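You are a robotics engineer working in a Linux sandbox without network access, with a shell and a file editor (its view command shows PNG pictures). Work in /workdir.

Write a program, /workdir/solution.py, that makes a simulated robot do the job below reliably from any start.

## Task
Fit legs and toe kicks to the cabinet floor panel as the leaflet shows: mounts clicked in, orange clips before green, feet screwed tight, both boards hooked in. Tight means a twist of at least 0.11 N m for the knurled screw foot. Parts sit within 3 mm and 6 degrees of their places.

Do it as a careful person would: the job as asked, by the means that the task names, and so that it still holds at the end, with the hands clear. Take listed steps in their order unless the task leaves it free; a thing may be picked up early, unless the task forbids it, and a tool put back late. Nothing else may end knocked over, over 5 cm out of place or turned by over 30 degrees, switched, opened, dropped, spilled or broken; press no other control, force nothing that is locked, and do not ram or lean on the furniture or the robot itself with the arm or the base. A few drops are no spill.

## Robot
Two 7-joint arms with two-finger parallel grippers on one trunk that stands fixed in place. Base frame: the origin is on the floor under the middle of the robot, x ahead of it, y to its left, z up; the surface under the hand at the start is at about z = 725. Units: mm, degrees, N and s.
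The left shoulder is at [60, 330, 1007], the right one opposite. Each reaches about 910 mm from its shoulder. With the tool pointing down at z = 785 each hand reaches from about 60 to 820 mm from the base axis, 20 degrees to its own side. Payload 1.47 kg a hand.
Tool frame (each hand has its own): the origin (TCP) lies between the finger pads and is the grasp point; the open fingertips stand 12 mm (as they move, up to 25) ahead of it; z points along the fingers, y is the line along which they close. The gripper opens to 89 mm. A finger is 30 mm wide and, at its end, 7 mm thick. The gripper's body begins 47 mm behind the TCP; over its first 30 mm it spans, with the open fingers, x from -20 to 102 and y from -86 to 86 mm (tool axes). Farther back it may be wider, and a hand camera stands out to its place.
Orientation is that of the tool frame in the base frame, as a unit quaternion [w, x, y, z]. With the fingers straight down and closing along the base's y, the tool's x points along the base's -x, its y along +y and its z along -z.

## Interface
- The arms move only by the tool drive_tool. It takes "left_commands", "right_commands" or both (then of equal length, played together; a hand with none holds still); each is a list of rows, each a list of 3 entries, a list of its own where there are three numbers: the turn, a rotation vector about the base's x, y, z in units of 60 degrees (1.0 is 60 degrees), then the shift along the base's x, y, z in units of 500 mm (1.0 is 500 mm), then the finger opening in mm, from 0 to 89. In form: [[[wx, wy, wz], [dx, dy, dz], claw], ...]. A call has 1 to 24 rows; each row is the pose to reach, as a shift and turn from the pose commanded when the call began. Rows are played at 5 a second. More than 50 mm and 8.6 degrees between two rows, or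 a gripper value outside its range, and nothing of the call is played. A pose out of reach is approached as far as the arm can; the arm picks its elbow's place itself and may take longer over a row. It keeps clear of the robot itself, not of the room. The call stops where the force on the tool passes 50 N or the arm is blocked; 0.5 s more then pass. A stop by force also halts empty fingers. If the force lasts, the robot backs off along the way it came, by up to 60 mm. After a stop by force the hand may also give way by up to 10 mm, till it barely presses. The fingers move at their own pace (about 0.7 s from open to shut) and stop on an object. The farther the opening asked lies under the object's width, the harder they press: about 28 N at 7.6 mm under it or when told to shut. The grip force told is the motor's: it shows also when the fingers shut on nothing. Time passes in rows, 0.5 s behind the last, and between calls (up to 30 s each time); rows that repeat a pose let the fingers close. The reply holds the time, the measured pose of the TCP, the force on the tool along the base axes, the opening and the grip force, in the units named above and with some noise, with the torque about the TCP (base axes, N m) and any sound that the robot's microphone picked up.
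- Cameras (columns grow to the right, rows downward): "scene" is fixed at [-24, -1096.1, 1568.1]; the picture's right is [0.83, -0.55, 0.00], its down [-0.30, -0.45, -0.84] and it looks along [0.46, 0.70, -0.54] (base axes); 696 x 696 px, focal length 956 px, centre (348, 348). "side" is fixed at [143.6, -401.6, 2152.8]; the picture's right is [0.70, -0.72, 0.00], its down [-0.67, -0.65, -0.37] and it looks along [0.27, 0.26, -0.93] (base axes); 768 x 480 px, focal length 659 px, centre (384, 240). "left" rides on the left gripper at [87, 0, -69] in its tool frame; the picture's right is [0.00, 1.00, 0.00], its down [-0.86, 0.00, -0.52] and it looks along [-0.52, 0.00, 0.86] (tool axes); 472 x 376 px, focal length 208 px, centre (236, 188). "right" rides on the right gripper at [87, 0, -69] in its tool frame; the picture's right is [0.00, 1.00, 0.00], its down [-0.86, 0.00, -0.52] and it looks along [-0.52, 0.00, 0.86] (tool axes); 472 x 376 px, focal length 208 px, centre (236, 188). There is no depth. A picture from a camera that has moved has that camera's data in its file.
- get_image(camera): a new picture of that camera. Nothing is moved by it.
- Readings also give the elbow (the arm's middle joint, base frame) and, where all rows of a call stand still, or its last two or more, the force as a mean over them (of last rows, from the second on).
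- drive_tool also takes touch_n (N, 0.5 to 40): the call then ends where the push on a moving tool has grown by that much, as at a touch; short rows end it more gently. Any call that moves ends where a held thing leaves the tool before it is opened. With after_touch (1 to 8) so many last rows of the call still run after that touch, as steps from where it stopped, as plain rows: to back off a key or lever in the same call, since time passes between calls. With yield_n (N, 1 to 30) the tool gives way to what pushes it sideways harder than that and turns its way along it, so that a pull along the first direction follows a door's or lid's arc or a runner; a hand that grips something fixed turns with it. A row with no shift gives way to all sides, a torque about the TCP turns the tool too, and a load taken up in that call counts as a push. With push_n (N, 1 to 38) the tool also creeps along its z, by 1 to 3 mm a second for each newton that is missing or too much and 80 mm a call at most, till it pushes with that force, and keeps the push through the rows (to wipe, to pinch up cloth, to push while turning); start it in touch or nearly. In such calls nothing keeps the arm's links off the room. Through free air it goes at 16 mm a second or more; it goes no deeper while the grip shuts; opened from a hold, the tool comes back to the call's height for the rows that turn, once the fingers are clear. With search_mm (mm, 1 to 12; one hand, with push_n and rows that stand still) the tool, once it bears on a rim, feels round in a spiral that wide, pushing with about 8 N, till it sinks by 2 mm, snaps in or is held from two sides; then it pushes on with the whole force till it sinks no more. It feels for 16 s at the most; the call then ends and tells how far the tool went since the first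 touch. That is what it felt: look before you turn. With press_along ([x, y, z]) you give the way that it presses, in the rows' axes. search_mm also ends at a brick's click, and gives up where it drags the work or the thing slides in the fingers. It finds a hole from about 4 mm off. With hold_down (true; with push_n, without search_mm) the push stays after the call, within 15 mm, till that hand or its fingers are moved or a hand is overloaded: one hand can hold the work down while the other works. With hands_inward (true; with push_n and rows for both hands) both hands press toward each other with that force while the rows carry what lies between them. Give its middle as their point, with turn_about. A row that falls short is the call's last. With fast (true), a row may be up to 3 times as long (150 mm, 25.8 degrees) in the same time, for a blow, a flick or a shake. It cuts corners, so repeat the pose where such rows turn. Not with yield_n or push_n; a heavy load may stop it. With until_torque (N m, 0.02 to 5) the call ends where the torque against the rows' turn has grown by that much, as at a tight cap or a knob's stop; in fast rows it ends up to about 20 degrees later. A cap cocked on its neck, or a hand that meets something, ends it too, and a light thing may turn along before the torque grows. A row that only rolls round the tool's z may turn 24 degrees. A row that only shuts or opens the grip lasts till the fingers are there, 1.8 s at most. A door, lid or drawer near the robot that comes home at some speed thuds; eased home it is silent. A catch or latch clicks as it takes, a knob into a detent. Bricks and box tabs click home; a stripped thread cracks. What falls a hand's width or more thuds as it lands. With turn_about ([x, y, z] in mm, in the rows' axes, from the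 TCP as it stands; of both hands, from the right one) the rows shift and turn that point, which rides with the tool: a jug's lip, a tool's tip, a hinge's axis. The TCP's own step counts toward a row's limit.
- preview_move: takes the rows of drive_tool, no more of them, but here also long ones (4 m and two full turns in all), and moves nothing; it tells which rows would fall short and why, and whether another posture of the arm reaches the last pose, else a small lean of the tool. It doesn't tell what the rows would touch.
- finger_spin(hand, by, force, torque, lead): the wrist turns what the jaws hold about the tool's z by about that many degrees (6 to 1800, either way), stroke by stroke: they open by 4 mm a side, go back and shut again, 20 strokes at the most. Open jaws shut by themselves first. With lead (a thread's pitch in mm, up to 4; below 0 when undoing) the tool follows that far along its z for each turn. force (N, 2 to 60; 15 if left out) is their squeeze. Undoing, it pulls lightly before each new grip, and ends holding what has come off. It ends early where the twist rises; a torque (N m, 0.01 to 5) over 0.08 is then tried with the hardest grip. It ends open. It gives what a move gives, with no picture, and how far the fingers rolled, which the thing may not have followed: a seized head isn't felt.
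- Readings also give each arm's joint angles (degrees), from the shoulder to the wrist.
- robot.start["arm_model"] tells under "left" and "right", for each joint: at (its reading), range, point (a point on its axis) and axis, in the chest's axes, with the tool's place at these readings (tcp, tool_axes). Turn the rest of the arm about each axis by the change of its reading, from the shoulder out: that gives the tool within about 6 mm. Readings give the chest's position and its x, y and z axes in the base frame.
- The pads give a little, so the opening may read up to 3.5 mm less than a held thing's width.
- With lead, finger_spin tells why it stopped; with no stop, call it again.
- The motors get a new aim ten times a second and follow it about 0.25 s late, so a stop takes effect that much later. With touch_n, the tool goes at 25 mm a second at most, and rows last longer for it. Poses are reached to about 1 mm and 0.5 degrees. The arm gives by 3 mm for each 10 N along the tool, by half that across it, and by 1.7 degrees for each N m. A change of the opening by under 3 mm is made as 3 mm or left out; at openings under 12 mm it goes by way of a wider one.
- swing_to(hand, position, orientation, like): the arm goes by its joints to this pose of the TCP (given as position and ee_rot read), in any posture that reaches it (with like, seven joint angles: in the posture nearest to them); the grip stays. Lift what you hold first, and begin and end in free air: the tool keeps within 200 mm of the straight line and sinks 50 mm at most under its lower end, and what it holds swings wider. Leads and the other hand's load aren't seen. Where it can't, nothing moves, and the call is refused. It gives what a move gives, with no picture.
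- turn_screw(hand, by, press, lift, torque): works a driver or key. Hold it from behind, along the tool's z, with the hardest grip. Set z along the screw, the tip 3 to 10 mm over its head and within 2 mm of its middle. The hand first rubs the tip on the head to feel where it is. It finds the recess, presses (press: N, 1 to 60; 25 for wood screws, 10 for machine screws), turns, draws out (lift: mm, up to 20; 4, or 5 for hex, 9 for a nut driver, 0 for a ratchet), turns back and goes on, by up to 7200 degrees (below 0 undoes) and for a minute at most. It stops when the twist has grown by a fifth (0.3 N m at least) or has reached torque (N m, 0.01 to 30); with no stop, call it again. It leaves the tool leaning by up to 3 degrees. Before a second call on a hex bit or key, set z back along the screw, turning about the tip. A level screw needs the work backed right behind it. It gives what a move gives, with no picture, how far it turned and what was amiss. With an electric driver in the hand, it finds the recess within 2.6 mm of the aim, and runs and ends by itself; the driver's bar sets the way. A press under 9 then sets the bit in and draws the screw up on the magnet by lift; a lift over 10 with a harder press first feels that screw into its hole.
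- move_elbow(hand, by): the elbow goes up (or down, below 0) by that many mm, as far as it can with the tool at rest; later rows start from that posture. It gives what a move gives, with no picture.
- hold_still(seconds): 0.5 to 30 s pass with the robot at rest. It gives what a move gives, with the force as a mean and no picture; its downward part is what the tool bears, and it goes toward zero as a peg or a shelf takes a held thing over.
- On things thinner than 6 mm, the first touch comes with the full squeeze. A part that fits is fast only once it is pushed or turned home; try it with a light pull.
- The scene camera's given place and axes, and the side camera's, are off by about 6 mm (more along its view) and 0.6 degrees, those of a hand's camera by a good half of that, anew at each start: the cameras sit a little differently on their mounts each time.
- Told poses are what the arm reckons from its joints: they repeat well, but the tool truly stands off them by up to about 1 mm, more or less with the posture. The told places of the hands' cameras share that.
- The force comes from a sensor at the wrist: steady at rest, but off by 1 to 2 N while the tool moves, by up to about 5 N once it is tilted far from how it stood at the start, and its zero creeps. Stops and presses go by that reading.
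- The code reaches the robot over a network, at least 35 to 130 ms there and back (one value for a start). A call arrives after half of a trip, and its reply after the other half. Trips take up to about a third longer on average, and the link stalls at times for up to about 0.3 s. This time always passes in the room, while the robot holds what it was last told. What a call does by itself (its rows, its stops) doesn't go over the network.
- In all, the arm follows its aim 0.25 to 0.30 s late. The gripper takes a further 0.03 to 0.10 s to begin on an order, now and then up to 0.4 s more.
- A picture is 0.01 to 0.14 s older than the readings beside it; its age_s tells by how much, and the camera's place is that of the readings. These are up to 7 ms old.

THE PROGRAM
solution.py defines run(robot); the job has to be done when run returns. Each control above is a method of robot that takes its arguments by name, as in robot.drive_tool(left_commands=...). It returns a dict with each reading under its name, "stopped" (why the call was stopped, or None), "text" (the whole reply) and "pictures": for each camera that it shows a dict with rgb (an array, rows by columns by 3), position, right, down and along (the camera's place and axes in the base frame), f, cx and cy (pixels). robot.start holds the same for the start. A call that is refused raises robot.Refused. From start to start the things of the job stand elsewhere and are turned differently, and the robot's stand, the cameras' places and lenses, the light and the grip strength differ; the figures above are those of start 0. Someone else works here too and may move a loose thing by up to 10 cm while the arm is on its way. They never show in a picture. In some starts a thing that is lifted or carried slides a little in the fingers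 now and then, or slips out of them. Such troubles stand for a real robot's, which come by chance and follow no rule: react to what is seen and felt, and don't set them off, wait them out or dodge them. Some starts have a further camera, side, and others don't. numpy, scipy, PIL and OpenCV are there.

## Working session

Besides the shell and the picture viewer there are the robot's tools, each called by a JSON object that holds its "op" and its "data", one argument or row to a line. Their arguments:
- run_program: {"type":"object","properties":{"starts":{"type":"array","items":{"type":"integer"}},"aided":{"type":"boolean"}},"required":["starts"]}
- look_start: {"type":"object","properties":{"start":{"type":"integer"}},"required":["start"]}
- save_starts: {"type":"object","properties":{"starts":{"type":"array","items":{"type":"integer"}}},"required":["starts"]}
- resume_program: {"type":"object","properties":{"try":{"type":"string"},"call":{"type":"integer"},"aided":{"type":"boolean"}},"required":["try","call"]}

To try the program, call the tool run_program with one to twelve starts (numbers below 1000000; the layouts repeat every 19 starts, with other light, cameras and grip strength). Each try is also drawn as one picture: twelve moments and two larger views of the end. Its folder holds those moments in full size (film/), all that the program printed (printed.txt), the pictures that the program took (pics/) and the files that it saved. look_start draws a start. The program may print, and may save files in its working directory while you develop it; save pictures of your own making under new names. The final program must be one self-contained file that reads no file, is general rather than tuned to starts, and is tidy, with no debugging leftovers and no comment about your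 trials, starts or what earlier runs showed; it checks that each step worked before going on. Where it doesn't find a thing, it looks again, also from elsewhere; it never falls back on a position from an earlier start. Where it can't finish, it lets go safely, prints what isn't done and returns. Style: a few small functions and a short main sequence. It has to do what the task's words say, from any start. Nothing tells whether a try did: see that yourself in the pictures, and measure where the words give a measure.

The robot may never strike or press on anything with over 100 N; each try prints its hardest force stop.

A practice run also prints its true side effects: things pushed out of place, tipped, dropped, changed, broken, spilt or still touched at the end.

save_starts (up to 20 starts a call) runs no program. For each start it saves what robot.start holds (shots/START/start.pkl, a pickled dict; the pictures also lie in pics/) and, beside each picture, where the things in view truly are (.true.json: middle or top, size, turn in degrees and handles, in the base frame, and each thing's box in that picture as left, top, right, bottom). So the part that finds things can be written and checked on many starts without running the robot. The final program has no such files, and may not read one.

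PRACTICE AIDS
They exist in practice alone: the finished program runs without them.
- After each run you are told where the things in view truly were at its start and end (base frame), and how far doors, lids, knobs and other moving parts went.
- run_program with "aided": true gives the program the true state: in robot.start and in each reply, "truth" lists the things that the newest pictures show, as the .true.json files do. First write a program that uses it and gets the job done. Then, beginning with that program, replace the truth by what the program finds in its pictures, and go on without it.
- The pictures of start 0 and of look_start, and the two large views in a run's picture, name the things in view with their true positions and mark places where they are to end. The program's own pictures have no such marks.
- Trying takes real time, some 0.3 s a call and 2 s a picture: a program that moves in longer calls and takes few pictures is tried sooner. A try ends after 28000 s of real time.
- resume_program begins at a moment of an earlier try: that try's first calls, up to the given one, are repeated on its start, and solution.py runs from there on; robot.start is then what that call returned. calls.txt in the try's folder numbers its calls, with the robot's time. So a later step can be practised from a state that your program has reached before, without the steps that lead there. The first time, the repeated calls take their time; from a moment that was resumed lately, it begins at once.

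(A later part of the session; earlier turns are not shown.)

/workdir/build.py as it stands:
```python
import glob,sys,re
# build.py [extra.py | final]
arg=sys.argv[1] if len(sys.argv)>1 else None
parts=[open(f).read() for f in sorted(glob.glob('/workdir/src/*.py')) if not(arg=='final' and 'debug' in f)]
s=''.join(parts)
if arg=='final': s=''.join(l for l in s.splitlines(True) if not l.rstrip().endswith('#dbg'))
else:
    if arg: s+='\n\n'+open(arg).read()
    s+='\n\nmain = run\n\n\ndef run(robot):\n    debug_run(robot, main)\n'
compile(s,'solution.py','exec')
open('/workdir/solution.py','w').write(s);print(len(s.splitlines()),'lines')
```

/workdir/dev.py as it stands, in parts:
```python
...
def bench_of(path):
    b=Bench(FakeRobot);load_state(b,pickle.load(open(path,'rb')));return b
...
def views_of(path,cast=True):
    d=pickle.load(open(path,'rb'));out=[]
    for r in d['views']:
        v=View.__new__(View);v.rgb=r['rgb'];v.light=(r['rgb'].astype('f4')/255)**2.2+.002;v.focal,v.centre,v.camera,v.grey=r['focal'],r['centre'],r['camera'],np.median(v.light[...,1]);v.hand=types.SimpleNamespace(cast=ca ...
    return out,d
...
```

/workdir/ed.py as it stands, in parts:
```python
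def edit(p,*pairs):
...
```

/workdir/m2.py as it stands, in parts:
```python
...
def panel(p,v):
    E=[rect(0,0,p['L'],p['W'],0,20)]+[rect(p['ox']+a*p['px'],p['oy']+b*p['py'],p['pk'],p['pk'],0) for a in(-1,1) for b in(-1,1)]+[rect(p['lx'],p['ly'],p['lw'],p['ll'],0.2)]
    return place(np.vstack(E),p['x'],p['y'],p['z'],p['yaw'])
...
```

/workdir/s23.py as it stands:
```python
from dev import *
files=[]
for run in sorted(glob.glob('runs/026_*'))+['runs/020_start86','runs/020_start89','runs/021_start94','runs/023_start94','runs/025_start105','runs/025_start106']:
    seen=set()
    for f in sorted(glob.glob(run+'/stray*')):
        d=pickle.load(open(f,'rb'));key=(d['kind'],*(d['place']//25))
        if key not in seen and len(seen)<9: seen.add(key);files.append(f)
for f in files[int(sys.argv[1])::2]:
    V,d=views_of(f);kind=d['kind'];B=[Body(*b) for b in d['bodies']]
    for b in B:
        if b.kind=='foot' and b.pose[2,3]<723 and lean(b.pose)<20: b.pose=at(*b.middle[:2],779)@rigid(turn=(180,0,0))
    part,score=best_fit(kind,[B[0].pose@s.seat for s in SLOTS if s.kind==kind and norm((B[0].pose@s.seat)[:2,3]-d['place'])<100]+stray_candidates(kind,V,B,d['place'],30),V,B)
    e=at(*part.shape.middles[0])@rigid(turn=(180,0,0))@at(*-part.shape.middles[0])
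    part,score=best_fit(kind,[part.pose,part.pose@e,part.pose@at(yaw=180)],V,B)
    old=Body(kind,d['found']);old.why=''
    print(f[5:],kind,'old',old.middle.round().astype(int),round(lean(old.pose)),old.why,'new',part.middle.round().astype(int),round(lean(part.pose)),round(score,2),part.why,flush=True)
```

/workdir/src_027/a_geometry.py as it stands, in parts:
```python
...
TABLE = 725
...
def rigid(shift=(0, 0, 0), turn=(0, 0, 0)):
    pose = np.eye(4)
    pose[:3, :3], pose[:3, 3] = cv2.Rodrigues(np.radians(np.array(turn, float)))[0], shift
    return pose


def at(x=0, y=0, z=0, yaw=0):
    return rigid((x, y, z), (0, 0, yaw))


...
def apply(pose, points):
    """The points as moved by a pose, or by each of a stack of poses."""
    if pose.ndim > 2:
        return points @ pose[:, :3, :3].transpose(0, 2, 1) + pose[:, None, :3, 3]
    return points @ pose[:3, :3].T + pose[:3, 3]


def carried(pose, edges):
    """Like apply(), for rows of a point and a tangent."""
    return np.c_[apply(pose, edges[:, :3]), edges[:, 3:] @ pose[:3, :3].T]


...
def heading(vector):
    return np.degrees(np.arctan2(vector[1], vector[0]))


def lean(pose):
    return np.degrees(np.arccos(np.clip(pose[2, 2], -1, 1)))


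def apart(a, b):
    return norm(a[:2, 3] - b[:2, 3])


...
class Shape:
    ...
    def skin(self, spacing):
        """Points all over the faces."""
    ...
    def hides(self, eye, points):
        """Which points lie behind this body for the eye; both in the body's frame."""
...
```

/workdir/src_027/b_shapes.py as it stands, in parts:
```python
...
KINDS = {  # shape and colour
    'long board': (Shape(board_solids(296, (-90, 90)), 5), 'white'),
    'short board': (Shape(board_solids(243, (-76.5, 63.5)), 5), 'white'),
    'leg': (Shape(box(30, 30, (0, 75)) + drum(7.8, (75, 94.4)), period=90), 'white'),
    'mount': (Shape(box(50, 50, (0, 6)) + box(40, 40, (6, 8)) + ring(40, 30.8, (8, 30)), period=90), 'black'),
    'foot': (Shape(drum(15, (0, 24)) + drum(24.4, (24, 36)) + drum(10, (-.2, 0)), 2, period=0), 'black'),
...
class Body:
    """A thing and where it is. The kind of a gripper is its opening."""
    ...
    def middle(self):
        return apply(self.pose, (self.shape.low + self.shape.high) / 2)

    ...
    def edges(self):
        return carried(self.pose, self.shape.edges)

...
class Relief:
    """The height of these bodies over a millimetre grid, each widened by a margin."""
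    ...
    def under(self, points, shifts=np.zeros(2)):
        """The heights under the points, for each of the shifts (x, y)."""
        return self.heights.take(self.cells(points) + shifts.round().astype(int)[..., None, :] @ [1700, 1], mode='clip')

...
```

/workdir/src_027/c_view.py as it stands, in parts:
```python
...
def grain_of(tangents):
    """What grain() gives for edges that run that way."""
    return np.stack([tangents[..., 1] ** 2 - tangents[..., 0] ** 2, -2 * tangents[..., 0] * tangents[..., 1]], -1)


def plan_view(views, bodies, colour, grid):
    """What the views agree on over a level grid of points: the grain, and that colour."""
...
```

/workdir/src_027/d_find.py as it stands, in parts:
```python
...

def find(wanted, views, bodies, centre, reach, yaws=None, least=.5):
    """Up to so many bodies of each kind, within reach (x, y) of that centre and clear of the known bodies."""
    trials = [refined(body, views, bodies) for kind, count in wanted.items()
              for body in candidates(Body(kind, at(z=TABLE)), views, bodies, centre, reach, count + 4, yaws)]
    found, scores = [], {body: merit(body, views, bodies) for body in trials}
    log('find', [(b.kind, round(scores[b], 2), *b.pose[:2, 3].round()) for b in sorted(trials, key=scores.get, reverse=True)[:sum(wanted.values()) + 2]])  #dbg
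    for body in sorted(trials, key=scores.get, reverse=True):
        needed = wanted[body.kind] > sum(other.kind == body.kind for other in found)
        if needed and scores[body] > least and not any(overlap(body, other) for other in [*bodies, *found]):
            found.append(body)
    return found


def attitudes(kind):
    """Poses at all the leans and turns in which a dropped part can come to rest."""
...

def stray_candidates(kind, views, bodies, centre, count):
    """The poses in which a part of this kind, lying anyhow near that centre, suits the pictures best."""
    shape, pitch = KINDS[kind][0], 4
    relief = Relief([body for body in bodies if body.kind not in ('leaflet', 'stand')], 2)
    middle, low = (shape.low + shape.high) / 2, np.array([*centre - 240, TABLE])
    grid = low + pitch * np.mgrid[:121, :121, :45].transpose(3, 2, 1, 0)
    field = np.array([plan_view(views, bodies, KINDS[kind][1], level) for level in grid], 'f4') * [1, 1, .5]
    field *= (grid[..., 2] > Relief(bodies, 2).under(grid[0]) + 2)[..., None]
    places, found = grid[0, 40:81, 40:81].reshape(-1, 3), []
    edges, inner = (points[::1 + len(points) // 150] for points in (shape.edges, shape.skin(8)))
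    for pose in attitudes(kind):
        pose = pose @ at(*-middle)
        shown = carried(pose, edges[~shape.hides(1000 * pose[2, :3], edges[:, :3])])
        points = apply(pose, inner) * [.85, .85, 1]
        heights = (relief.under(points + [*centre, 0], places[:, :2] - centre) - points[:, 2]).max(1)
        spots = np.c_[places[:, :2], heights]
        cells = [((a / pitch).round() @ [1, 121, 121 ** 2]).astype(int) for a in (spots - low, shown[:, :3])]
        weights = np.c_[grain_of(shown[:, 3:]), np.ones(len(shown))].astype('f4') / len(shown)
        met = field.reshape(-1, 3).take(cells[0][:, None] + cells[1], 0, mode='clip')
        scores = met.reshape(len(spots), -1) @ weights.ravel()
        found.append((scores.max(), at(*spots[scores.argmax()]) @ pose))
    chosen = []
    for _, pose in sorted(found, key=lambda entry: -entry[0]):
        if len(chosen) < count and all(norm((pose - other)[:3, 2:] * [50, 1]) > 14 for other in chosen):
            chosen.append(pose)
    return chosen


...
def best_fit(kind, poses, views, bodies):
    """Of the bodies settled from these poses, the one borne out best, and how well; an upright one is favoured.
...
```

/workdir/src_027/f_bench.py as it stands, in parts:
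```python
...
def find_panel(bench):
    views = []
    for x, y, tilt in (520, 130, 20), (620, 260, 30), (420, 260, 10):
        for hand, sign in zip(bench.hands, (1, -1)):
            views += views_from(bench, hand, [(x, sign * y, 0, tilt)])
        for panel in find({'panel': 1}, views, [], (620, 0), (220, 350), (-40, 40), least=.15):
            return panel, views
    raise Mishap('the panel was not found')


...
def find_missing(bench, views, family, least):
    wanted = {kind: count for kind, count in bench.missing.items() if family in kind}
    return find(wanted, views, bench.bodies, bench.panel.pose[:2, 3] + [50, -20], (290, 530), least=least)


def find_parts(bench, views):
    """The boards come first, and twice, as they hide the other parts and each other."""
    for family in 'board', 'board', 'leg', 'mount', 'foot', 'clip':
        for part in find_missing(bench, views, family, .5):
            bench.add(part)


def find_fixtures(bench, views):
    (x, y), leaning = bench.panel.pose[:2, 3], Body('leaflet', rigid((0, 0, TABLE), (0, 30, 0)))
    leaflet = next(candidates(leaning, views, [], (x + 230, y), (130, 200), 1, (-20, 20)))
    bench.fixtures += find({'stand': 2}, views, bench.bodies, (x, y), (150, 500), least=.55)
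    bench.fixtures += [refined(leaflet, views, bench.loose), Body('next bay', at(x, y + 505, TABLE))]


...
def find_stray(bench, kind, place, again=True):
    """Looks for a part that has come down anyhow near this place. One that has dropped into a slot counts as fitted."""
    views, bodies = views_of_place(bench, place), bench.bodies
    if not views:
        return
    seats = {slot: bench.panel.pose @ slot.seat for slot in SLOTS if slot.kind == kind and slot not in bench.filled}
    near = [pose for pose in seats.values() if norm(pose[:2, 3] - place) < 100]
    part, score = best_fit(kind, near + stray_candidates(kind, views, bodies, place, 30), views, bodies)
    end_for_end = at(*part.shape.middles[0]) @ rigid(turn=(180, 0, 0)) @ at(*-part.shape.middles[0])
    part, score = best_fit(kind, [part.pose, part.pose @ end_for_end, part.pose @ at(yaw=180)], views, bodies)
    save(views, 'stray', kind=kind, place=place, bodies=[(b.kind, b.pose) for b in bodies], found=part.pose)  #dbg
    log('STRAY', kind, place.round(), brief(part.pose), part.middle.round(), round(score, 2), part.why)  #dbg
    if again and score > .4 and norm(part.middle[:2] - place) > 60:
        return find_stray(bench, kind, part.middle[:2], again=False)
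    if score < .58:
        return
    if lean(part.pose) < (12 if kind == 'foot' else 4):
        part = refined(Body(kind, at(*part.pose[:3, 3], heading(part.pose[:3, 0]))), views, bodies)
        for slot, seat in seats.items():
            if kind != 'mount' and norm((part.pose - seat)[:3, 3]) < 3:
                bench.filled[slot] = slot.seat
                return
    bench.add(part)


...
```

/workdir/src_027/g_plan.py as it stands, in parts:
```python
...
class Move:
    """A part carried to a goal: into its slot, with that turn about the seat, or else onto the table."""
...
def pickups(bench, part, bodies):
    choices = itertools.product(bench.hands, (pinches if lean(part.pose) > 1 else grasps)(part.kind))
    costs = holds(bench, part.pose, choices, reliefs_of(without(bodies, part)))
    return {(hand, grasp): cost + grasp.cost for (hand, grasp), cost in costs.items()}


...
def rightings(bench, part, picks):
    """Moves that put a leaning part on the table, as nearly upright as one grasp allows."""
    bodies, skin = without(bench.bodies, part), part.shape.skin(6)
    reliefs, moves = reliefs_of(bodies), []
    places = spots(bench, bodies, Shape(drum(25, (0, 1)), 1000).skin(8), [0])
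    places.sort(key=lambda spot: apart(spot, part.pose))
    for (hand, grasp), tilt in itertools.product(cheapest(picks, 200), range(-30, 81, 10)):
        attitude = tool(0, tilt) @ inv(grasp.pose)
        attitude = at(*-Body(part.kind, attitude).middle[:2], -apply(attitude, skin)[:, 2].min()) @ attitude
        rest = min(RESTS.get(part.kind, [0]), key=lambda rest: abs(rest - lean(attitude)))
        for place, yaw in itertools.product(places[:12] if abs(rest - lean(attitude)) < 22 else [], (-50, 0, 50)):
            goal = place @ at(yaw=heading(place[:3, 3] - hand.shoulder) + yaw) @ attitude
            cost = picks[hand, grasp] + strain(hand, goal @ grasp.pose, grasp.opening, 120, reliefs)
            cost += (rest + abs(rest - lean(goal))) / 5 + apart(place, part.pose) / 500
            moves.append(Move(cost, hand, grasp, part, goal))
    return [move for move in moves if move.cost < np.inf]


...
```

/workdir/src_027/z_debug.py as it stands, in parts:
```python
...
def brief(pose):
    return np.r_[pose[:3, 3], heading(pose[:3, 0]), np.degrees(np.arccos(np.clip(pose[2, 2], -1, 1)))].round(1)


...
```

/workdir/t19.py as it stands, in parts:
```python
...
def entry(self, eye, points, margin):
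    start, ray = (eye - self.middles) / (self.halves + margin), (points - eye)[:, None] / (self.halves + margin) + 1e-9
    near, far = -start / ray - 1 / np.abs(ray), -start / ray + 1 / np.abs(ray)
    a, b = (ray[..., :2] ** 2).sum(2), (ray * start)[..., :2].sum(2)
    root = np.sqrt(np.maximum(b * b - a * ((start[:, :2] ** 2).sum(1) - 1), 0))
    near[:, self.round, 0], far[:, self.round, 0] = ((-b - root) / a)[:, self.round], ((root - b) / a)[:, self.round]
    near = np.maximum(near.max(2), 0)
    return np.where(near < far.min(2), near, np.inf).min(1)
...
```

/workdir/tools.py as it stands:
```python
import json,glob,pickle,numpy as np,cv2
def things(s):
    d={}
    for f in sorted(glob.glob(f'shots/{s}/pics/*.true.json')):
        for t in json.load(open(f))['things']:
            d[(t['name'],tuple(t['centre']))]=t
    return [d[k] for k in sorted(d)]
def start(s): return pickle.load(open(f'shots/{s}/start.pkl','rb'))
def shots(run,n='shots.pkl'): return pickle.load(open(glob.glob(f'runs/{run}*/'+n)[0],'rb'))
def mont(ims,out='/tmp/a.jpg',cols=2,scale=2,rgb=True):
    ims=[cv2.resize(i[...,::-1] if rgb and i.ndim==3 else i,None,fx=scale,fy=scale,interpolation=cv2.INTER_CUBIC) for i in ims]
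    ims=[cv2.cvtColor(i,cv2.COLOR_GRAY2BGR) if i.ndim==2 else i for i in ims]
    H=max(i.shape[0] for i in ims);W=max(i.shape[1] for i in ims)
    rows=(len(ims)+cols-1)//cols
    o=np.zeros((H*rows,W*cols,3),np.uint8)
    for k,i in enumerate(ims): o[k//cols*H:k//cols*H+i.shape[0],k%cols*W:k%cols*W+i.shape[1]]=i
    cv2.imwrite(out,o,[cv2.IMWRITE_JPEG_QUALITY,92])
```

```bash
cd /workdir && cat > s27.py <<'EOF'
from dev import *
# lying feet: run, call range, true middle
CASES=[('027_start200',1300,9999,(504,126,746)),('027_start201',1100,9999,(665,-268,746)),('027_start202',1100,9999,(546,191,746)),
('027_start205',2300,9999,(499,-408,746)),('027_start205',900,1110,(609,115,746)),('027_start207',1400,1640,(554,176,745)),('027_start206',2000,2110,(493,-481,746)),
('027_start206',1050,1100,(606,-21,764)),('027_start207',1800,1850,(550,2,764)),('027_start200',1000,1060,(448,104,746))]
def files():
    out=[]
    for run,a,b,m in CASES:
        n=0
        for f in sorted(glob.glob(f'runs/{run}/stray*')):
            if a<=int(f[-8:-4])<=b:
                d=pickle.load(open(f,'rb'))
                if np.abs(d['place']-m[:2]).max()<80 and n<3: out.append((f,np.array(m)));n+=1
    return out
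if __name__=='__main__':
  for f,m in files()[int(sys.argv[1])::2]:
    V,d=views_of(f);kind=d['kind'];B=[Body(*b) for b in d['bodies']];t=time.time()
    C=stray_candidates(kind,V,B,d['place'],30)
    near=[(i,round(lean(p)),round(norm(Body(kind,p).middle-m))) for i,p in enumerate(C) if 50<lean(p)<95 and norm(Body(kind,p).middle-m)<12]
    part,score=best_fit(kind,C,V,B)
    print(f[5:],(d['place']-m[:2]).round(),'OK ' if norm(part.middle-m)<5 and score>.58 else 'BAD',part.middle.round(),round(lean(part.pose)),round(score,2),near[:4],round(time.time()-t),flush=True)
EOF
(python3 s27.py 0 > /tmp/o0 & python3 s27.py 1 > /tmp/o1; wait); cat /tmp/o0 /tmp/o1
```

```text
027_start200/stray1361.pkl [ 12. -11.] BAD [496. 123. 744.] 34 0.46 [] 12
027_start200/stray1505.pkl [-9. -9.] BAD [497. 117. 748.] 161 0.44 [] 11
027_start201/stray1373.pkl [ -6. -17.] BAD [ 650. -271.  782.] 69 0.44 [] 10
027_start202/stray1137.pkl [ 25. -26.] BAD [545. 192. 752.] 140 0.45 [] 11
027_start202/stray1281.pkl [  8. -17.] BAD [539. 190. 746.] 35 0.46 [] 9
027_start205/stray2459.pkl [16.  3.] BAD [ 498. -409.  753.] 140 0.45 [] 10
027_start205/stray0963.pkl [16. -0.] BAD [609. 114. 749.] 166 0.44 [] 12
027_start205/stray1087.pkl [ -4. -70.] OK  [609. 115. 745.] 68 0.67 [(18, 70, 3)] 12
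027_start207/stray1497.pkl [ 53. -80.] BAD [555. 165. 743.] 24 0.42 [] 12
027_start206/stray2105.pkl [-2. 10.] OK  [ 493. -481.  746.] 67 0.7 [(28, 60, 3)] 11
027_start207/stray1843.pkl [ 12. -12.] OK  [550.   2. 763.] 72 0.7 [(22, 70, 4)] 10
027_start200/stray1465.pkl [ 12. -11.] BAD [506. 123. 751.] 168 0.45 [] 11
027_start201/stray1248.pkl [ -6. -17.] BAD [ 665. -270.  778.] 68 0.48 [] 11
027_start201/stray1393.pkl [-59. -72.] BAD [ 642. -272.  774.] 94 0.45 [] 12
027_start202/stray1241.pkl [ 25. -26.] BAD [546. 191. 750.] 141 0.44 [] 11
027_start205/stray2354.pkl [16.  3.] BAD [ 498. -409.  754.] 142 0.44 [] 10
027_start205/stray2475.pkl [-39.  18.] BAD [ 501. -411.  749.] 170 0.44 [] 8
027_start205/stray1067.pkl [16. -0.] BAD [609. 114. 752.] 171 0.49 [] 12
027_start207/stray1477.pkl [ 17. -10.] BAD [554. 175. 751.] 142 0.41 [] 11
027_start207/stray1517.pkl [-0. -9.] BAD [554. 171. 751.] 151 0.4 [] 12
027_start206/stray1086.pkl [33.  4.] OK  [606. -21. 764.] 67 0.76 [(23, 60, 3)] 11
027_start200/stray1052.pkl [13. 10.] OK  [448. 104. 746.] 67 0.71 [] 10
```

```bash
cd /workdir && cat > s28.py <<'EOF'
from s27 import *
def cands(kind, views, bodies, centre):
    shape, pitch = KINDS[kind][0], 4
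    relief = Relief([body for body in bodies if body.kind not in ('leaflet', 'stand')], 2)
    middle, low = (shape.low + shape.high) / 2, np.array([*centre - 240, TABLE])
    grid = low + pitch * np.mgrid[:121, :121, :45].transpose(3, 2, 1, 0)
    field = np.array([plan_view(views, bodies, KINDS[kind][1], level) for level in grid], 'f4') * [1, 1, .5]
    field *= (grid[..., 2] > Relief(bodies, 2).under(grid[0]) + 2)[..., None]
    places = grid[0, 40:81, 40:81].reshape(-1, 3)
    out={}
    edges0, inner = (points[::1 + len(points) // 150] for points in (shape.edges, shape.skin(8)))
    flanks = np.array([(0, s * half[0], m[2] + z, 0, 0, 1) for m, half in zip(shape.middles[:2], shape.halves[:2]) for s in (-1, 1) for z in np.arange(1-half[2], half[2], 2)])
    for mode in ('plain','norm','flank','both'):
      found=[];edges=np.r_[edges0,flanks] if mode in('flank','both') else edges0
      for pose in attitudes(kind):
        pose = pose @ at(*-middle)
        shown = carried(pose, edges[~shape.hides(1000 * pose[2, :3], edges[:, :3])])
        points = apply(pose, inner) * [.85, .85, 1]
        heights = (relief.under(points + [*centre, 0], places[:, :2] - centre) - points[:, 2]).max(1)
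        spots = np.c_[places[:, :2], heights]
        cells = [((a / pitch).round() @ [1, 121, 121 ** 2]).astype(int) for a in (spots - low, shown[:, :3])]
        g=grain_of(shown[:, 3:])
        if mode in('norm','both'): g=g/norm(g,axis=1).mean()
        weights = np.c_[g, np.ones(len(shown))].astype('f4') / len(shown)
        met = field.reshape(-1, 3).take(cells[0][:, None] + cells[1], 0, mode='clip')
        scores = met.reshape(len(spots), -1) @ weights.ravel()
        found.append((scores.max(), at(*spots[scores.argmax()]) @ pose))
      chosen = []
      for _, pose in sorted(found, key=lambda entry: -entry[0]):
        if len(chosen) < 100 and all(norm((pose - other)[:3, 2:] * [50, 1]) > 14 for other in chosen):
            chosen.append(pose)
      out[mode]=chosen
    return out
for f,m in files()[int(sys.argv[1])::2]:
    V,d=views_of(f);kind=d['kind'];B=[Body(*b) for b in d['bodies']]
    print(f[5:],{k:[(i,round(lean(p)),round(heading(p[:3,2]))) for i,p in enumerate(C) if 55<lean(p)<85 and norm(Body(kind,p).middle-m)<8][:2] for k,C in cands(kind,V,B,d['place']).items()},flush=True)
EOF
(python3 s28.py 0 > /tmp/o0 & python3 s28.py 1 > /tmp/o1; wait); cat /tmp/o0 /tmp/o1
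```

```text
027_start200/stray1361.pkl {'plain': [(43, 70, -19), (45, 60, 0)], 'norm': [(11, 70, -19), (33, 60, -1)], 'flank': [(36, 60, -19), (47, 60, -37)], 'both': [(32, 60, -19), (49, 60, -37)]}
027_start200/stray1505.pkl {'plain': [(56, 70, -19), (76, 70, -162)], 'norm': [(46, 60, -171), (87, 80, -28)], 'flank': [(41, 60, -162), (44, 70, -19)], 'both': [(45, 70, -19), (66, 70, -162)]}
027_start201/stray1373.pkl {'plain': [], 'norm': [], 'flank': [], 'both': []}
027_start202/stray1137.pkl {'plain': [(39, 60, 36), (45, 70, 18)], 'norm': [(22, 60, 36), (23, 70, 27)], 'flank': [(35, 70, 36), (46, 70, 18)], 'both': [(27, 60, 27), (45, 70, 45)]}
027_start202/stray1281.pkl {'plain': [(40, 60, 36), (43, 70, 18)], 'norm': [(24, 60, 36), (30, 70, 18)], 'flank': [(39, 70, 27), (45, 60, 9)], 'both': [(36, 60, 36), (39, 70, 18)]}
027_start205/stray2459.pkl {'plain': [(40, 70, 0), (41, 60, 18)], 'norm': [(17, 60, 0), (32, 60, 18)], 'flank': [(35, 60, 0), (50, 60, -19)], 'both': [(35, 70, -1), (43, 60, -19)]}
027_start205/stray0963.pkl {'plain': [(30, 70, -19), (46, 60, -37)], 'norm': [(5, 70, -19), (48, 60, -37)], 'flank': [(29, 70, -19), (54, 70, -135)], 'both': [(25, 70, -19), (52, 60, 99)]}
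027_start205/stray1087.pkl {'plain': [(18, 70, -19), (35, 60, 0)], 'norm': [(0, 70, -19), (5, 70, -1)], 'flank': [(25, 70, -19), (45, 60, -126)], 'both': [(22, 70, -19), (31, 60, -10)]}
027_start207/stray1497.pkl {'plain': [(35, 60, -28), (36, 60, -10)], 'norm': [(0, 70, -19), (28, 70, -37)], 'flank': [(30, 70, -28), (46, 70, 0)], 'both': [(25, 70, -28), (38, 60, -46)]}
027_start206/stray2105.pkl {'plain': [(28, 60, 90), (43, 70, 99)], 'norm': [(61, 70, 108), (69, 70, -55)], 'flank': [(18, 70, 90), (35, 70, 72)], 'both': [(11, 70, 90), (24, 60, 99)]}
027_start207/stray1843.pkl {'plain': [(22, 70, -46), (51, 60, -64)], 'norm': [(0, 70, -46), (28, 70, -64)], 'flank': [(5, 70, -46), (23, 70, -64)], 'both': [(0, 70, -46), (15, 70, -64)]}
027_start200/stray1465.pkl {'plain': [(43, 70, -19), (55, 70, -1)], 'norm': [(13, 70, -19), (30, 60, 0)], 'flank': [(39, 60, -19), (47, 70, -1)], 'both': [(32, 60, -19), (42, 70, -1)]}
027_start201/stray1248.pkl {'plain': [], 'norm': [], 'flank': [], 'both': []}
027_start201/stray1393.pkl {'plain': [], 'norm': [], 'flank': [], 'both': []}
027_start202/stray1241.pkl {'plain': [(35, 60, 36), (38, 70, 27)], 'norm': [(4, 60, 27), (39, 60, 45)], 'flank': [(30, 60, 27), (46, 70, 45)], 'both': [(16, 60, 27), (35, 60, 45)]}
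027_start205/stray2354.pkl {'plain': [(42, 70, 0), (48, 60, -19)], 'norm': [(14, 60, 0), (39, 60, 18)], 'flank': [(29, 60, 0), (45, 60, -19)], 'both': [(19, 60, 0), (44, 60, -19)]}
027_start205/stray2475.pkl {'plain': [(43, 60, -1), (57, 70, -19)], 'norm': [(29, 70, -1), (51, 70, -19)], 'flank': [(36, 60, 0), (55, 70, 99)], 'both': [(34, 60, -1), (54, 60, 18)]}
027_start205/stray1067.pkl {'plain': [(30, 70, -19), (43, 60, -37)], 'norm': [(0, 70, -19), (31, 60, -37)], 'flank': [(22, 70, -19), (46, 60, -37)], 'both': [(14, 70, -19), (39, 60, -171)]}
027_start207/stray1477.pkl {'plain': [(34, 60, -28), (35, 70, -19)], 'norm': [(0, 70, -28), (15, 70, -10)], 'flank': [(33, 70, -19), (42, 60, -37)], 'both': [(24, 60, -19), (38, 60, -37)]}
027_start207/stray1517.pkl {'plain': [(38, 70, -19), (56, 70, -37)], 'norm': [(4, 70, -19), (46, 70, -37)], 'flank': [(34, 70, -28), (46, 70, 99)], 'both': [(27, 70, -28), (46, 70, 99)]}
027_start206/stray1086.pkl {'plain': [(23, 60, -153), (31, 70, -162)], 'norm': [(0, 60, -153), (1, 70, -162)], 'flank': [(0, 60, -153), (27, 80, -153)], 'both': [(0, 60, -153), (9, 60, -171)]}
027_start200/stray1052.pkl {'plain': [(41, 60, 63), (42, 70, 45)], 'norm': [(9, 60, 45), (26, 60, 63)], 'flank': [(34, 70, 54), (42, 70, 36)], 'both': [(29, 70, 54), (40, 70, 36)]}
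```

```bash
cd /workdir && python3 - <<'EOF'
from dev import *
for f in ['runs/027_start201/stray1248.pkl','runs/027_start201/stray1373.pkl']:
    V,d=views_of(f);B=[Body(*b) for b in d['bodies']]
    for b in B:
        if norm(b.middle[:2]-[665,-268])<150: print(b.kind,brief(b.pose))
    print()
EOF
awk '$1>=1060 && $1<=1260' runs/027_start201/log.txt | grep -E "find|body (foot|stand)|MOVE|around" | cut -c1-230
```

```text
mount [ 660.4 -140.2  737.    -0.     0. ]
leg [ 660.4 -140.2  745.    -0.     0. ]
green clip [ 660.4 -140.2  767.   -90.     0. ]
foot [ 664.6 -269.   725.    -0.     0. ]

mount [ 660.4 -140.2  737.    -0.     0. ]
leg [ 660.4 -140.2  745.    -0.     0. ]
green clip [ 660.4 -140.2  767.   -90.     0. ]
foot [ 664.6 -269.   725.    -0.     0. ]

1117 1628.2 find [('short board', 1.0, 517.0, 210.0), ('long board', 0.96, 676.0, 351.0), ('short board', 0.57, 651.0, 358.0), ('long board', 0.46, 535.0, 229.0)]
1117 1628.2 find []
1117 1628.2 find []
1117 1628.2 find []
1117 1628.2 find [('foot', 0.82, 497.0, -258.0), ('foot', 0.77, 522.0, -344.0), ('foot', 0.74, 449.0, -373.0), ('foot', 0.52, 659.0, -285.0), ('foot', 0.44, 666.0, -267.0), ('foot', 0.32, 495.0, -277.0)]
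1117 1628.2 find []
1117 1628.2 find [('stand', 0.73, 614.0, -448.0), ('stand', 0.54, 605.0, -415.0), ('stand', 0.5, 623.0, -482.0), ('stand', 0.28, 596.0, -453.0)]
1117 1628.2 find []
1117 1628.2 body stand [516.8 210.4 725.   45.2   0. ] [517. 210. 735.]
1117 1628.2 body stand [676.2 350.8 725.  164.9   0. ] [676. 351. 735.]
1117 1628.2 body stand [ 613.9 -448.5  725.    14.5    0. ] [ 614. -448.  735.]
1117 1628.2 body foot [ 497.4 -257.5  725.     0.     0. ] [ 497. -258.  743.]
1117 1628.2 body foot [ 521.9 -344.   725.    -0.     0. ] [ 522. -344.  743.]
1117 1628.2 body foot [ 448.5 -373.3  725.    -0.     0. ] [ 449. -373.  743.]
1117 1628.2 body foot [ 658.6 -285.1  725.     0.     0. ] [ 659. -285.  743.]
1118 1628.2 MOVE 12 foot [ 497.4 -257.5  725.     0.     0. ] right 10 47 30 0.7
1121 1660.6 around foot [ 497. -258.] [-0.2   0.18 -0.  ] [0.91 0.93 1.5 ] *
1121 1660.6 around foot [ 522. -344.] [0.33 0.55 0.  ] [0.87 0.83 1.52] 
1121 1660.6 around foot [ 449. -373.] [0.24 0.72 0.  ] [0.88 0.86 1.58] 
1121 1660.6 around foot [ 659. -285.] [-0.67 -1.25  0.  ] [0.21 0.42 0.43] 
1125 1666.2 around foot [ 497. -257.] [ 0.25 -0.22  0.  ] [0.78 0.9  1.51] *
1125 1666.2 around foot [ 522. -344.] [0.43 0.37 0.  ] [0.91 0.93 1.53] 
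1125 1666.2 around foot [ 449. -373.] [ 0.98  0.46 -0.  ] [nan nan nan] 
1125 1666.2 around foot [ 659. -285.] [0.04 1.63 0.  ] [nan nan nan] 
1148 1694.1 MOVE 13 foot [ 521.9 -344.   725.    -0.     0. ] right 0 47 30 0.0
1151 1705.9 around foot [ 522. -344.] [ 0.47 -0.35 -0.  ] [0.84 0.88 1.53] *
1151 1705.9 around foot [ 449. -373.] [ 0.85 -0.    0.  ] [0.93 0.85 1.55] 
1151 1705.9 around foot [ 659. -285.] [-0.02  2.07 -0.  ] [0.58 0.4  0.51] 
1155 1712.7 around foot [ 522. -344.] [0.1  0.05 0.  ] [0.91 0.9  1.53] *
1155 1712.7 around foot [ 449. -373.] [ 0.53 -0.28 -0.  ] [0.9  0.83 1.59] 
1155 1712.7 around foot [ 659. -285.] [0. 0. 0.] [nan nan nan] 
1228 1781.8 find [('long board', 0.96, 676.0, 351.0), ('short board', 0.96, 517.0, 211.0), ('long board', 0.59, 498.0, 192.0), ('short board', 0.54, 650.0, 358.0)]
1228 1781.8 find []
1228 1781.8 find []
1228 1781.8 find []
1228 1781.8 find [('foot', 0.73, 448.0, -373.0), ('foot', 0.51, 665.0, -269.0), ('foot', 0.46, 655.0, -287.0), ('foot', 0.35, 684.0, -268.0), ('foot', 0.31, 451.0, -355.0)]
1228 1781.8 find []
1228 1781.8 find [('stand', 0.82, 614.0, -449.0), ('stand', 0.58, 622.0, -482.0), ('stand', 0.26, 596.0, -453.0), ('stand', 0.16, 454.0, -22.0)]
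```

```bash
cd /workdir && cat s19.py; grep -h " find \[" runs/027_*/log.txt runs/025_*/log.txt | python3 -c "
import sys,re,collections
H=collections.defaultdict(lambda:collections.Counter())
for l in sys.stdin:
    for k,s in re.findall(r\"\('([a-z ]+)', ([0-9.-]+)\",l): H[k][round(float(s)*20-.499)/20]+=1
for k,c in H.items(): print(k,sorted((a,b) for a,b in c.items() if a>=.35))
"
```

```text
from dev import *
import dev
for run in sorted(glob.glob(sys.argv[1]))[int(sys.argv[2])::2]:
    b,V=survey_of(run);truth=b.loose;fx=b.fixtures;b.loose,b.fixtures=[],[];L=[]
    dev.__dict__['log']=lambda *a:L.append(a) if a[0]=='find' else None
    P=find({'panel':1},V[:2],[],(620,0),(220,350),(-40,40),least=.15)
    find_parts(b,V);find_fixtures(b,V)
    odd=[(p.kind,*p.middle.round()) for p in b.loose if not any(t.kind==p.kind and norm(t.middle-p.middle)<4 for t in truth)]
    print(run[5:],'panel',[round(apart(p.pose,b.panel.pose)) for p in P],[x[1] for x in L[0][1][:2]],'boards',[(x[0][0],x[1]) for x in L[1][1]],'missing',dict(b.missing),'odd',odd,'stands',sum(f.kind=='stand' for f in b.fixtures),L[-1][1][0][1],flush=True)
panel [(0.4, 1), (0.45, 2), (0.5, 1), (0.55, 1), (0.6, 3), (0.65, 2), (0.7, 1)]
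short board [(0.35, 20), (0.4, 21), (0.45, 21), (0.5, 35), (0.55, 14), (0.6, 6), (0.65, 2), (0.7, 4), (0.75, 8), (0.8, 19), (0.85, 20), (0.9, 29), (0.95, 14), (1.0, 5), (1.05, 1)]
long board [(0.35, 11), (0.4, 19), (0.45, 16), (0.5, 9), (0.55, 9), (0.6, 2), (0.65, 3), (0.7, 6), (0.75, 7), (0.8, 10), (0.85, 17), (0.9, 23), (0.95, 21), (1.0, 7)]
leg [(0.35, 15), (0.4, 5), (0.5, 1), (0.55, 2), (0.6, 1), (0.65, 3), (0.7, 5), (0.75, 13), (0.8, 34), (0.85, 64), (0.9, 37), (0.95, 7)]
mount [(0.35, 9), (0.4, 7), (0.5, 1), (0.7, 2), (0.75, 4), (0.8, 7), (0.85, 30), (0.9, 25)]
foot [(0.35, 67), (0.4, 70), (0.45, 65), (0.5, 29), (0.55, 7), (0.6, 18), (0.65, 48), (0.7, 95), (0.75, 84), (0.8, 43), (0.85, 20), (0.9, 1)]
orange clip [(0.65, 7), (0.7, 23), (0.75, 13), (0.8, 7), (0.85, 12), (0.9, 28), (0.95, 64)]
green clip [(0.6, 2), (0.65, 8), (0.7, 34), (0.75, 37), (0.8, 15), (0.85, 15), (0.9, 16), (0.95, 90)]
stand [(0.35, 5), (0.4, 2), (0.45, 14), (0.5, 28), (0.55, 36), (0.6, 25), (0.65, 6), (0.7, 2), (0.75, 3), (0.8, 13), (0.85, 23), (0.9, 25), (0.95, 9)]
```

```bash
cd /workdir && cat > s29.py <<'EOF'
from dev import *
b=bench_of(sorted(glob.glob('runs/027_start203/state*.pkl'))[-1])
print(b.panel.pose[:2,3],[(p.kind,*p.middle.round()) for p in b.loose if p.pose[1,3]>0])
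kind,tilt={'0':('mount',103),'1':('foot',68)}[sys.argv[1]]
b.loose=[p for p in b.loose if 'board' in p.kind or p.pose[1,3]<0]
for xy in (676,230),(566,230):
  for yaw in range(0,360,30):
    pose=at(yaw=yaw)@rigid(turn=(0,tilt,0));p=Body(kind,pose)
    p.pose=at(*(xy-p.middle[:2]),TABLE-p.skin(6)[:,2].min())@pose
    b.loose.append(p);t=time.time()
    M=rightings(b,p,pickups(b,p,b.bodies));b.loose.remove(p)
    m=min(M,key=lambda m:m.cost) if M else None
    print(kind,xy,'axis',yaw,m and (round(m.cost,1),round(lean(m.goal)),round(heading(m.goal[:3,2])),m.hand.side,m.goal[:2,3].round()),round(time.time()-t),flush=True)
EOF
(python3 s29.py 0 > /tmp/o0 & python3 s29.py 1 > /tmp/o1; wait); cat /tmp/o0 /tmp/o1
```

```text
[640.77001319  -0.26973293] [('long board', 641.0, 376.0, 778.0), ('leg', 547.0, 317.0, 772.0), ('leg', 652.0, 307.0, 772.0), ('leg', 780.0, 225.0, 772.0), ('leg', 922.0, 259.0, 772.0), ('mount', 577.0, 248.0, 740.0), ('mount', 675.0, 217.0, 747.0)]
mount (676, 230) axis 0 (20.9, 100, -11, 'left', array([661., 217.])) 6
mount (676, 230) axis 30 (8.4, 20, -7, 'left', array([671., 260.])) 5
mount (676, 230) axis 60 (20.9, 100, 42, 'right', array([665., 205.])) 6
mount (676, 230) axis 90 (21.3, 100, 169, 'left', array([690., 212.])) 6
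mount (676, 230) axis 120 (7.0, 20, -7, 'left', array([671., 260.])) 3
mount (676, 230) axis 150 (21.0, 100, 169, 'left', array([690., 212.])) 2
mount (676, 230) axis 180 (4.3, 10, -142, 'left', array([623., 216.])) 3
mount (676, 230) axis 210 (6.4, 20, -142, 'left', array([625., 218.])) 3
mount (676, 230) axis 240 (6.7, 20, -7, 'left', array([671., 260.])) 5
mount (676, 230) axis 270 (6.3, 20, -7, 'left', array([671., 260.])) 4
mount (676, 230) axis 300 (6.2, 20, -7, 'left', array([671., 260.])) 3
mount (676, 230) axis 330 (21.0, 100, -7, 'left', array([661., 261.])) 2
mount (566, 230) axis 0 (6.0, 20, -13, 'left', array([561., 216.])) 5
mount (566, 230) axis 30 (6.1, 20, -13, 'left', array([561., 216.])) 5
mount (566, 230) axis 60 (6.2, 20, -13, 'left', array([561., 216.])) 6
mount (566, 230) axis 90 (21.0, 100, 47, 'right', array([556., 204.])) 5
mount (566, 230) axis 120 (6.9, 20, -13, 'left', array([561., 216.])) 3
mount (566, 230) axis 150 (4.1, 10, 167, 'left', array([568., 214.])) 3
mount (566, 230) axis 180 (4.1, 10, 167, 'left', array([568., 214.])) 4
mount (566, 230) axis 210 (4.3, 10, 172, 'left', array([568., 259.])) 4
mount (566, 230) axis 240 (6.6, 20, 172, 'left', array([571., 259.])) 5
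mount (566, 230) axis 270 (6.3, 20, -8, 'left', array([561., 260.])) 5
mount (566, 230) axis 300 (6.1, 20, -8, 'left', array([561., 260.])) 3
mount (566, 230) axis 330 (6.1, 20, -8, 'left', array([561., 260.])) 3
[640.77001319  -0.26973293] [('long board', 641.0, 376.0, 778.0), ('leg', 547.0, 317.0, 772.0), ('leg', 652.0, 307.0, 772.0), ('leg', 780.0, 225.0, 772.0), ('leg', 922.0, 259.0, 772.0), ('mount', 577.0, 248.0, 740.0), ('mount', 675.0, 217.0, 747.0)]
foot (676, 230) axis 0 (0.5, 0, -11, 'left', array([676., 215.])) 17
foot (676, 230) axis 30 (0.6, 0, -11, 'left', array([676., 215.])) 11
foot (676, 230) axis 60 (2.8, 0, -11, 'left', array([676., 215.])) 13
foot (676, 230) axis 90 (1.3, 0, 38, 'left', array([621., 215.])) 16
foot (676, 230) axis 120 (1.5, 0, -11, 'left', array([676., 215.])) 12
foot (676, 230) axis 150 (0.8, 0, 38, 'left', array([621., 215.])) 8
foot (676, 230) axis 180 (0.6, 0, -11, 'left', array([676., 215.])) 11
foot (676, 230) axis 210 (0.8, 0, 173, 'left', array([621., 260.])) 12
foot (676, 230) axis 240 (1.1, 0, 173, 'left', array([621., 260.])) 17
foot (676, 230) axis 270 (0.8, 0, -7, 'left', array([676., 260.])) 16
foot (676, 230) axis 300 (0.7, 0, -7, 'left', array([676., 260.])) 10
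foot (676, 230) axis 330 (0.6, 0, -11, 'left', array([676., 215.])) 11
foot (566, 230) axis 0 (0.5, 0, -13, 'left', array([566., 215.])) 14
foot (566, 230) axis 30 (0.6, 0, -13, 'left', array([566., 215.])) 19
foot (566, 230) axis 60 (0.8, 0, -13, 'left', array([566., 215.])) 23
foot (566, 230) axis 90 (3.0, 10, 167, 'left', array([569., 214.])) 19
foot (566, 230) axis 120 (1.5, 0, -13, 'left', array([566., 215.])) 18
foot (566, 230) axis 150 (0.6, 0, -13, 'left', array([566., 215.])) 14
foot (566, 230) axis 180 (0.6, 0, -13, 'left', array([566., 215.])) 21
foot (566, 230) axis 210 (0.7, 0, -8, 'left', array([566., 260.])) 22
foot (566, 230) axis 240 (1.0, 0, -8, 'left', array([566., 260.])) 25
foot (566, 230) axis 270 (0.8, 0, -8, 'left', array([566., 260.])) 22
foot (566, 230) axis 300 (0.6, 0, -8, 'left', array([566., 260.])) 19
foot (566, 230) axis 330 (0.6, 0, -8, 'left', array([566., 260.])) 17
```

```bash
cd /workdir && cat > /tmp/e.py <<'EOF'
from ed import edit
edit('src/d_find.py',
('''def stray_candidates(kind, views, bodies, centre, count):
    """The poses in which a part of this kind, lying anyhow near that centre, suits the pictures best."""''',
'''def stray_candidates(kind, views, bodies, centre):
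    """The poses in which a part that lies anyhow near that centre suits the pictures best, some at every lean."""'''),
('''        if len(chosen) < count and all(norm((pose - other)[:3, 2:] * [50, 1]) > 14 for other in chosen):
''','''        wanted = len(chosen) < 24 or sum(abs(lean(other) - lean(pose)) < 5 for other in chosen) < 3
        if wanted and all(norm((pose - other)[:3, 2:] * [50, 1]) > 14 for other in chosen):
'''),
('yaws=None, least=.5):','least, yaws=None):'))
edit('src/f_bench.py',
('stray_candidates(kind, views, bodies, place, 30)','stray_candidates(kind, views, bodies, place)'),
('(220, 350), (-40, 40), least=.15)','(220, 350), .15, (-40, 40))'),
('(290, 530), least=least)','(290, 530), least)'),
('(150, 500), least=.55)','(150, 500), .55)'),
('find_missing(bench, views, family, .5)','find_missing(bench, views, family, .56)'))
edit('src/g_plan.py',
('''        for place, yaw in itertools.product(places[:12] if abs(rest - lean(attitude)) < 22 else [], (-50, 0, 50)):
''','''        if abs(rest - lean(attitude)) > (16 if part.kind == 'leg' else 22):
            continue
        for place, yaw in itertools.product(places[:12], (-50, 0, 50)):
'''),
('''            moves.append(Move(cost, hand, grasp, part, goal))
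''','''            if rest:  # what is left lying is best taken up from a new place, with its top toward the robot
                cost += 5 * (apart(place, part.pose) < 50) + 3 * goal[0, 2]
            moves.append(Move(cost, hand, grasp, part, goal))
'''))
EOF
PYTHONPATH=. python3 /tmp/e.py && sed -i "s/d\['place'\],30)/d['place'])/" s27.py s23.py && sed -i "s/(220,350),(-40,40),least=.15/(220,350),.15,(-40,40)/" s19.py && (python3 s27.py 0 > /tmp/o0 & python3 s27.py 1 > /tmp/o1; wait); cat /tmp/o0 /tmp/o1
```

```text
027_start200/stray1361.pkl [ 12. -11.] OK  [503. 125. 745.] 67 0.68 [(35, 70, 4), (36, 60, 7), (45, 60, 10), (46, 60, 11)] 15
027_start200/stray1505.pkl [-9. -9.] OK  [503. 125. 746.] 67 0.66 [(37, 60, 9), (38, 60, 9), (40, 70, 5), (41, 60, 5)] 13
027_start201/stray1373.pkl [ -6. -17.] BAD [ 650. -271.  782.] 69 0.44 [] 15
027_start202/stray1137.pkl [ 25. -26.] OK  [546. 191. 746.] 67 0.75 [(35, 70, 3), (37, 60, 7), (41, 70, 3), (46, 70, 11)] 15
027_start202/stray1281.pkl [  8. -17.] OK  [546. 191. 745.] 67 0.71 [(33, 60, 4), (36, 70, 3), (37, 60, 8), (39, 50, 7)] 16
027_start205/stray2459.pkl [16.  3.] OK  [ 498. -408.  745.] 67 0.79 [(33, 70, 2), (36, 60, 3), (42, 60, 5), (44, 70, 7)] 15
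027_start205/stray0963.pkl [16. -0.] OK  [608. 116. 745.] 68 0.68 [(28, 70, 1), (31, 60, 8), (36, 60, 6), (37, 50, 6)] 15
027_start205/stray1087.pkl [ -4. -70.] OK  [609. 115. 747.] 67 0.7 [(18, 70, 3), (30, 60, 7), (34, 60, 5), (37, 50, 8)] 18
027_start207/stray1497.pkl [ 53. -80.] OK  [554. 176. 746.] 68 0.67 [(28, 60, 6), (29, 60, 8), (34, 60, 4), (38, 70, 12)] 16
027_start206/stray2105.pkl [-2. 10.] OK  [ 493. -481.  746.] 68 0.7 [(28, 60, 3), (36, 70, 3), (39, 70, 3), (42, 70, 6)] 16
027_start207/stray1843.pkl [ 12. -12.] OK  [550.   2. 763.] 72 0.71 [(22, 70, 4), (38, 70, 9), (40, 60, 6), (43, 60, 10)] 17
027_start200/stray1465.pkl [ 12. -11.] OK  [503. 125. 745.] 67 0.68 [(35, 70, 4), (41, 70, 7), (42, 60, 10), (44, 60, 4)] 14
027_start201/stray1248.pkl [ -6. -17.] BAD [ 665. -270.  778.] 68 0.48 [] 16
027_start201/stray1393.pkl [-59. -72.] BAD [ 643. -278.  776.] 43 0.46 [] 16
027_start202/stray1241.pkl [ 25. -26.] OK  [546. 191. 745.] 67 0.71 [(30, 60, 6), (32, 70, 2), (39, 60, 7), (45, 70, 11)] 14
027_start205/stray2354.pkl [16.  3.] OK  [ 498. -408.  744.] 66 0.75 [(31, 50, 8), (33, 70, 2), (37, 60, 3), (42, 60, 5)] 14
027_start205/stray2475.pkl [-39.  18.] OK  [ 498. -408.  745.] 67 0.7 [(34, 60, 3), (41, 70, 2), (43, 60, 9), (46, 70, 7)] 13
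027_start205/stray1067.pkl [16. -0.] OK  [608. 116. 746.] 68 0.69 [(27, 70, 1), (29, 60, 8), (32, 50, 4), (33, 50, 6)] 16
027_start207/stray1477.pkl [ 17. -10.] OK  [554. 175. 747.] 68 0.67 [(29, 60, 6), (30, 70, 6), (34, 60, 10), (37, 50, 11)] 16
027_start207/stray1517.pkl [-0. -9.] OK  [555. 176. 745.] 67 0.6 [(30, 70, 5), (36, 70, 9), (39, 60, 10), (42, 70, 1)] 16
027_start206/stray1086.pkl [33.  4.] OK  [606. -21. 764.] 67 0.77 [(23, 60, 3), (28, 70, 4), (33, 60, 8), (36, 50, 8)] 15
027_start200/stray1052.pkl [13. 10.] OK  [448. 104. 746.] 67 0.72 [(33, 60, 5), (34, 70, 3), (40, 60, 6), (44, 60, 11)] 14
```

```bash
cd /workdir && (timeout 550 python3 s19.py 'runs/02[3467]_start*' 0 > /tmp/o0 & timeout 550 python3 s19.py 'runs/02[3467]_start*' 1 > /tmp/o1; wait); cat /tmp/o0 /tmp/o1 | sed 's/panel.*missing/missing/' | cut -c1-200
```

```text
024_start104 missing {} odd [] stands 2 0.24
024_start106 missing {} odd [] stands 2 0.27
024_start108 missing {} odd [] stands 2 0.53
024_start110 missing {} odd [] stands 3 0.9
024_start112 missing {} odd [] stands 4 0.83
024_start114 missing {} odd [] stands 2 0.25
026_start200 missing {} odd [] stands 2 0.24
026_start202 missing {} odd [] stands 3 0.87
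026_start204 missing {} odd [('leg', 769.0, 70.0, 772.0), ('mount', 423.0, 101.0, 740.0), ('mount', 516.0, 103.0, 740.0), ('mount', 461.0, 285.0, 740.0)] stands 3 0.65
026_start206 missing {} odd [] stands 3 0.9
026_start208 missing {} odd [] stands 2 0.18
027_start200 missing {} odd [] stands 2 0.23
027_start202 missing {} odd [] stands 3 0.91
027_start204 missing {} odd [] stands 3 0.84
027_start206 missing {} odd [] stands 3 0.93Traceback (most recent call last):
  File "/workdir/s19.py", line 4, in <module>
    b,V=survey_of(run);truth=b.loose;fx=b.fixtures;b.loose,b.fixtures=[],[];L=[]
        ~~~~~~~~~^^^^^
  File "/workdir/dev.py", line 34, in survey_of
    V,_=views_of(glob.glob(run+'/survey*.pkl')[0]);b=bench_of(sorted(glob.glob(run+'/state*.pkl'))[0])
                 ~~~~~~~~~~~~~~~~~~~~~~~~~~~~~^^^
IndexError: list index out of range
```

```bash
cd /workdir && (timeout 280 python3 s19.py 'runs/02[467]_start*' 1 > /tmp/o0 & timeout 280 python3 s19.py 'runs/02[01]_start*' 1 > /tmp/o1; wait); cat /tmp/o0 /tmp/o1 | sed 's/panel.*missing/missing/' | cut -c1-200; python3 build.py && timeout 280 python3 mock.py runs/020_start87 | tail -5
```

```text
024_start105 missing {} odd [('short board', 576.0, -470.0, 778.0)] stands 2 0.23
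024_start107 missing {} odd [] stands 3 0.92
024_start109 missing {} odd [] stands 3 0.94
024_start111 missing {} odd [] stands 3 0.81
024_start113 missing {} odd [] stands 2 0.31
024_start115 missing {} odd [] stands 3 0.92
020_start86 missing {} odd [] stands 2 0.3
020_start88 missing {} odd [] stands 3 0.86
020_start90 missing {} odd [] stands 3 0.92
020_start92 missing {} odd [] stands 3 0.89
021_start101 missing {} odd [] stands 2 0.27
021_start103 missing {} odd [] stands 3 0.59
1716 lines
! nothing bears the long board 0
87 L11  R0 L0 L0 L0 L20 L20 L30 L30(7) R20 R10> R50>(16) R0 R0 R20 R10 [l0:240] R0 [l0:240] R0 [r0:240] R0 [l0:240] L0 !nothing bears the long board L0 R10 912 1399 cpu 131
```

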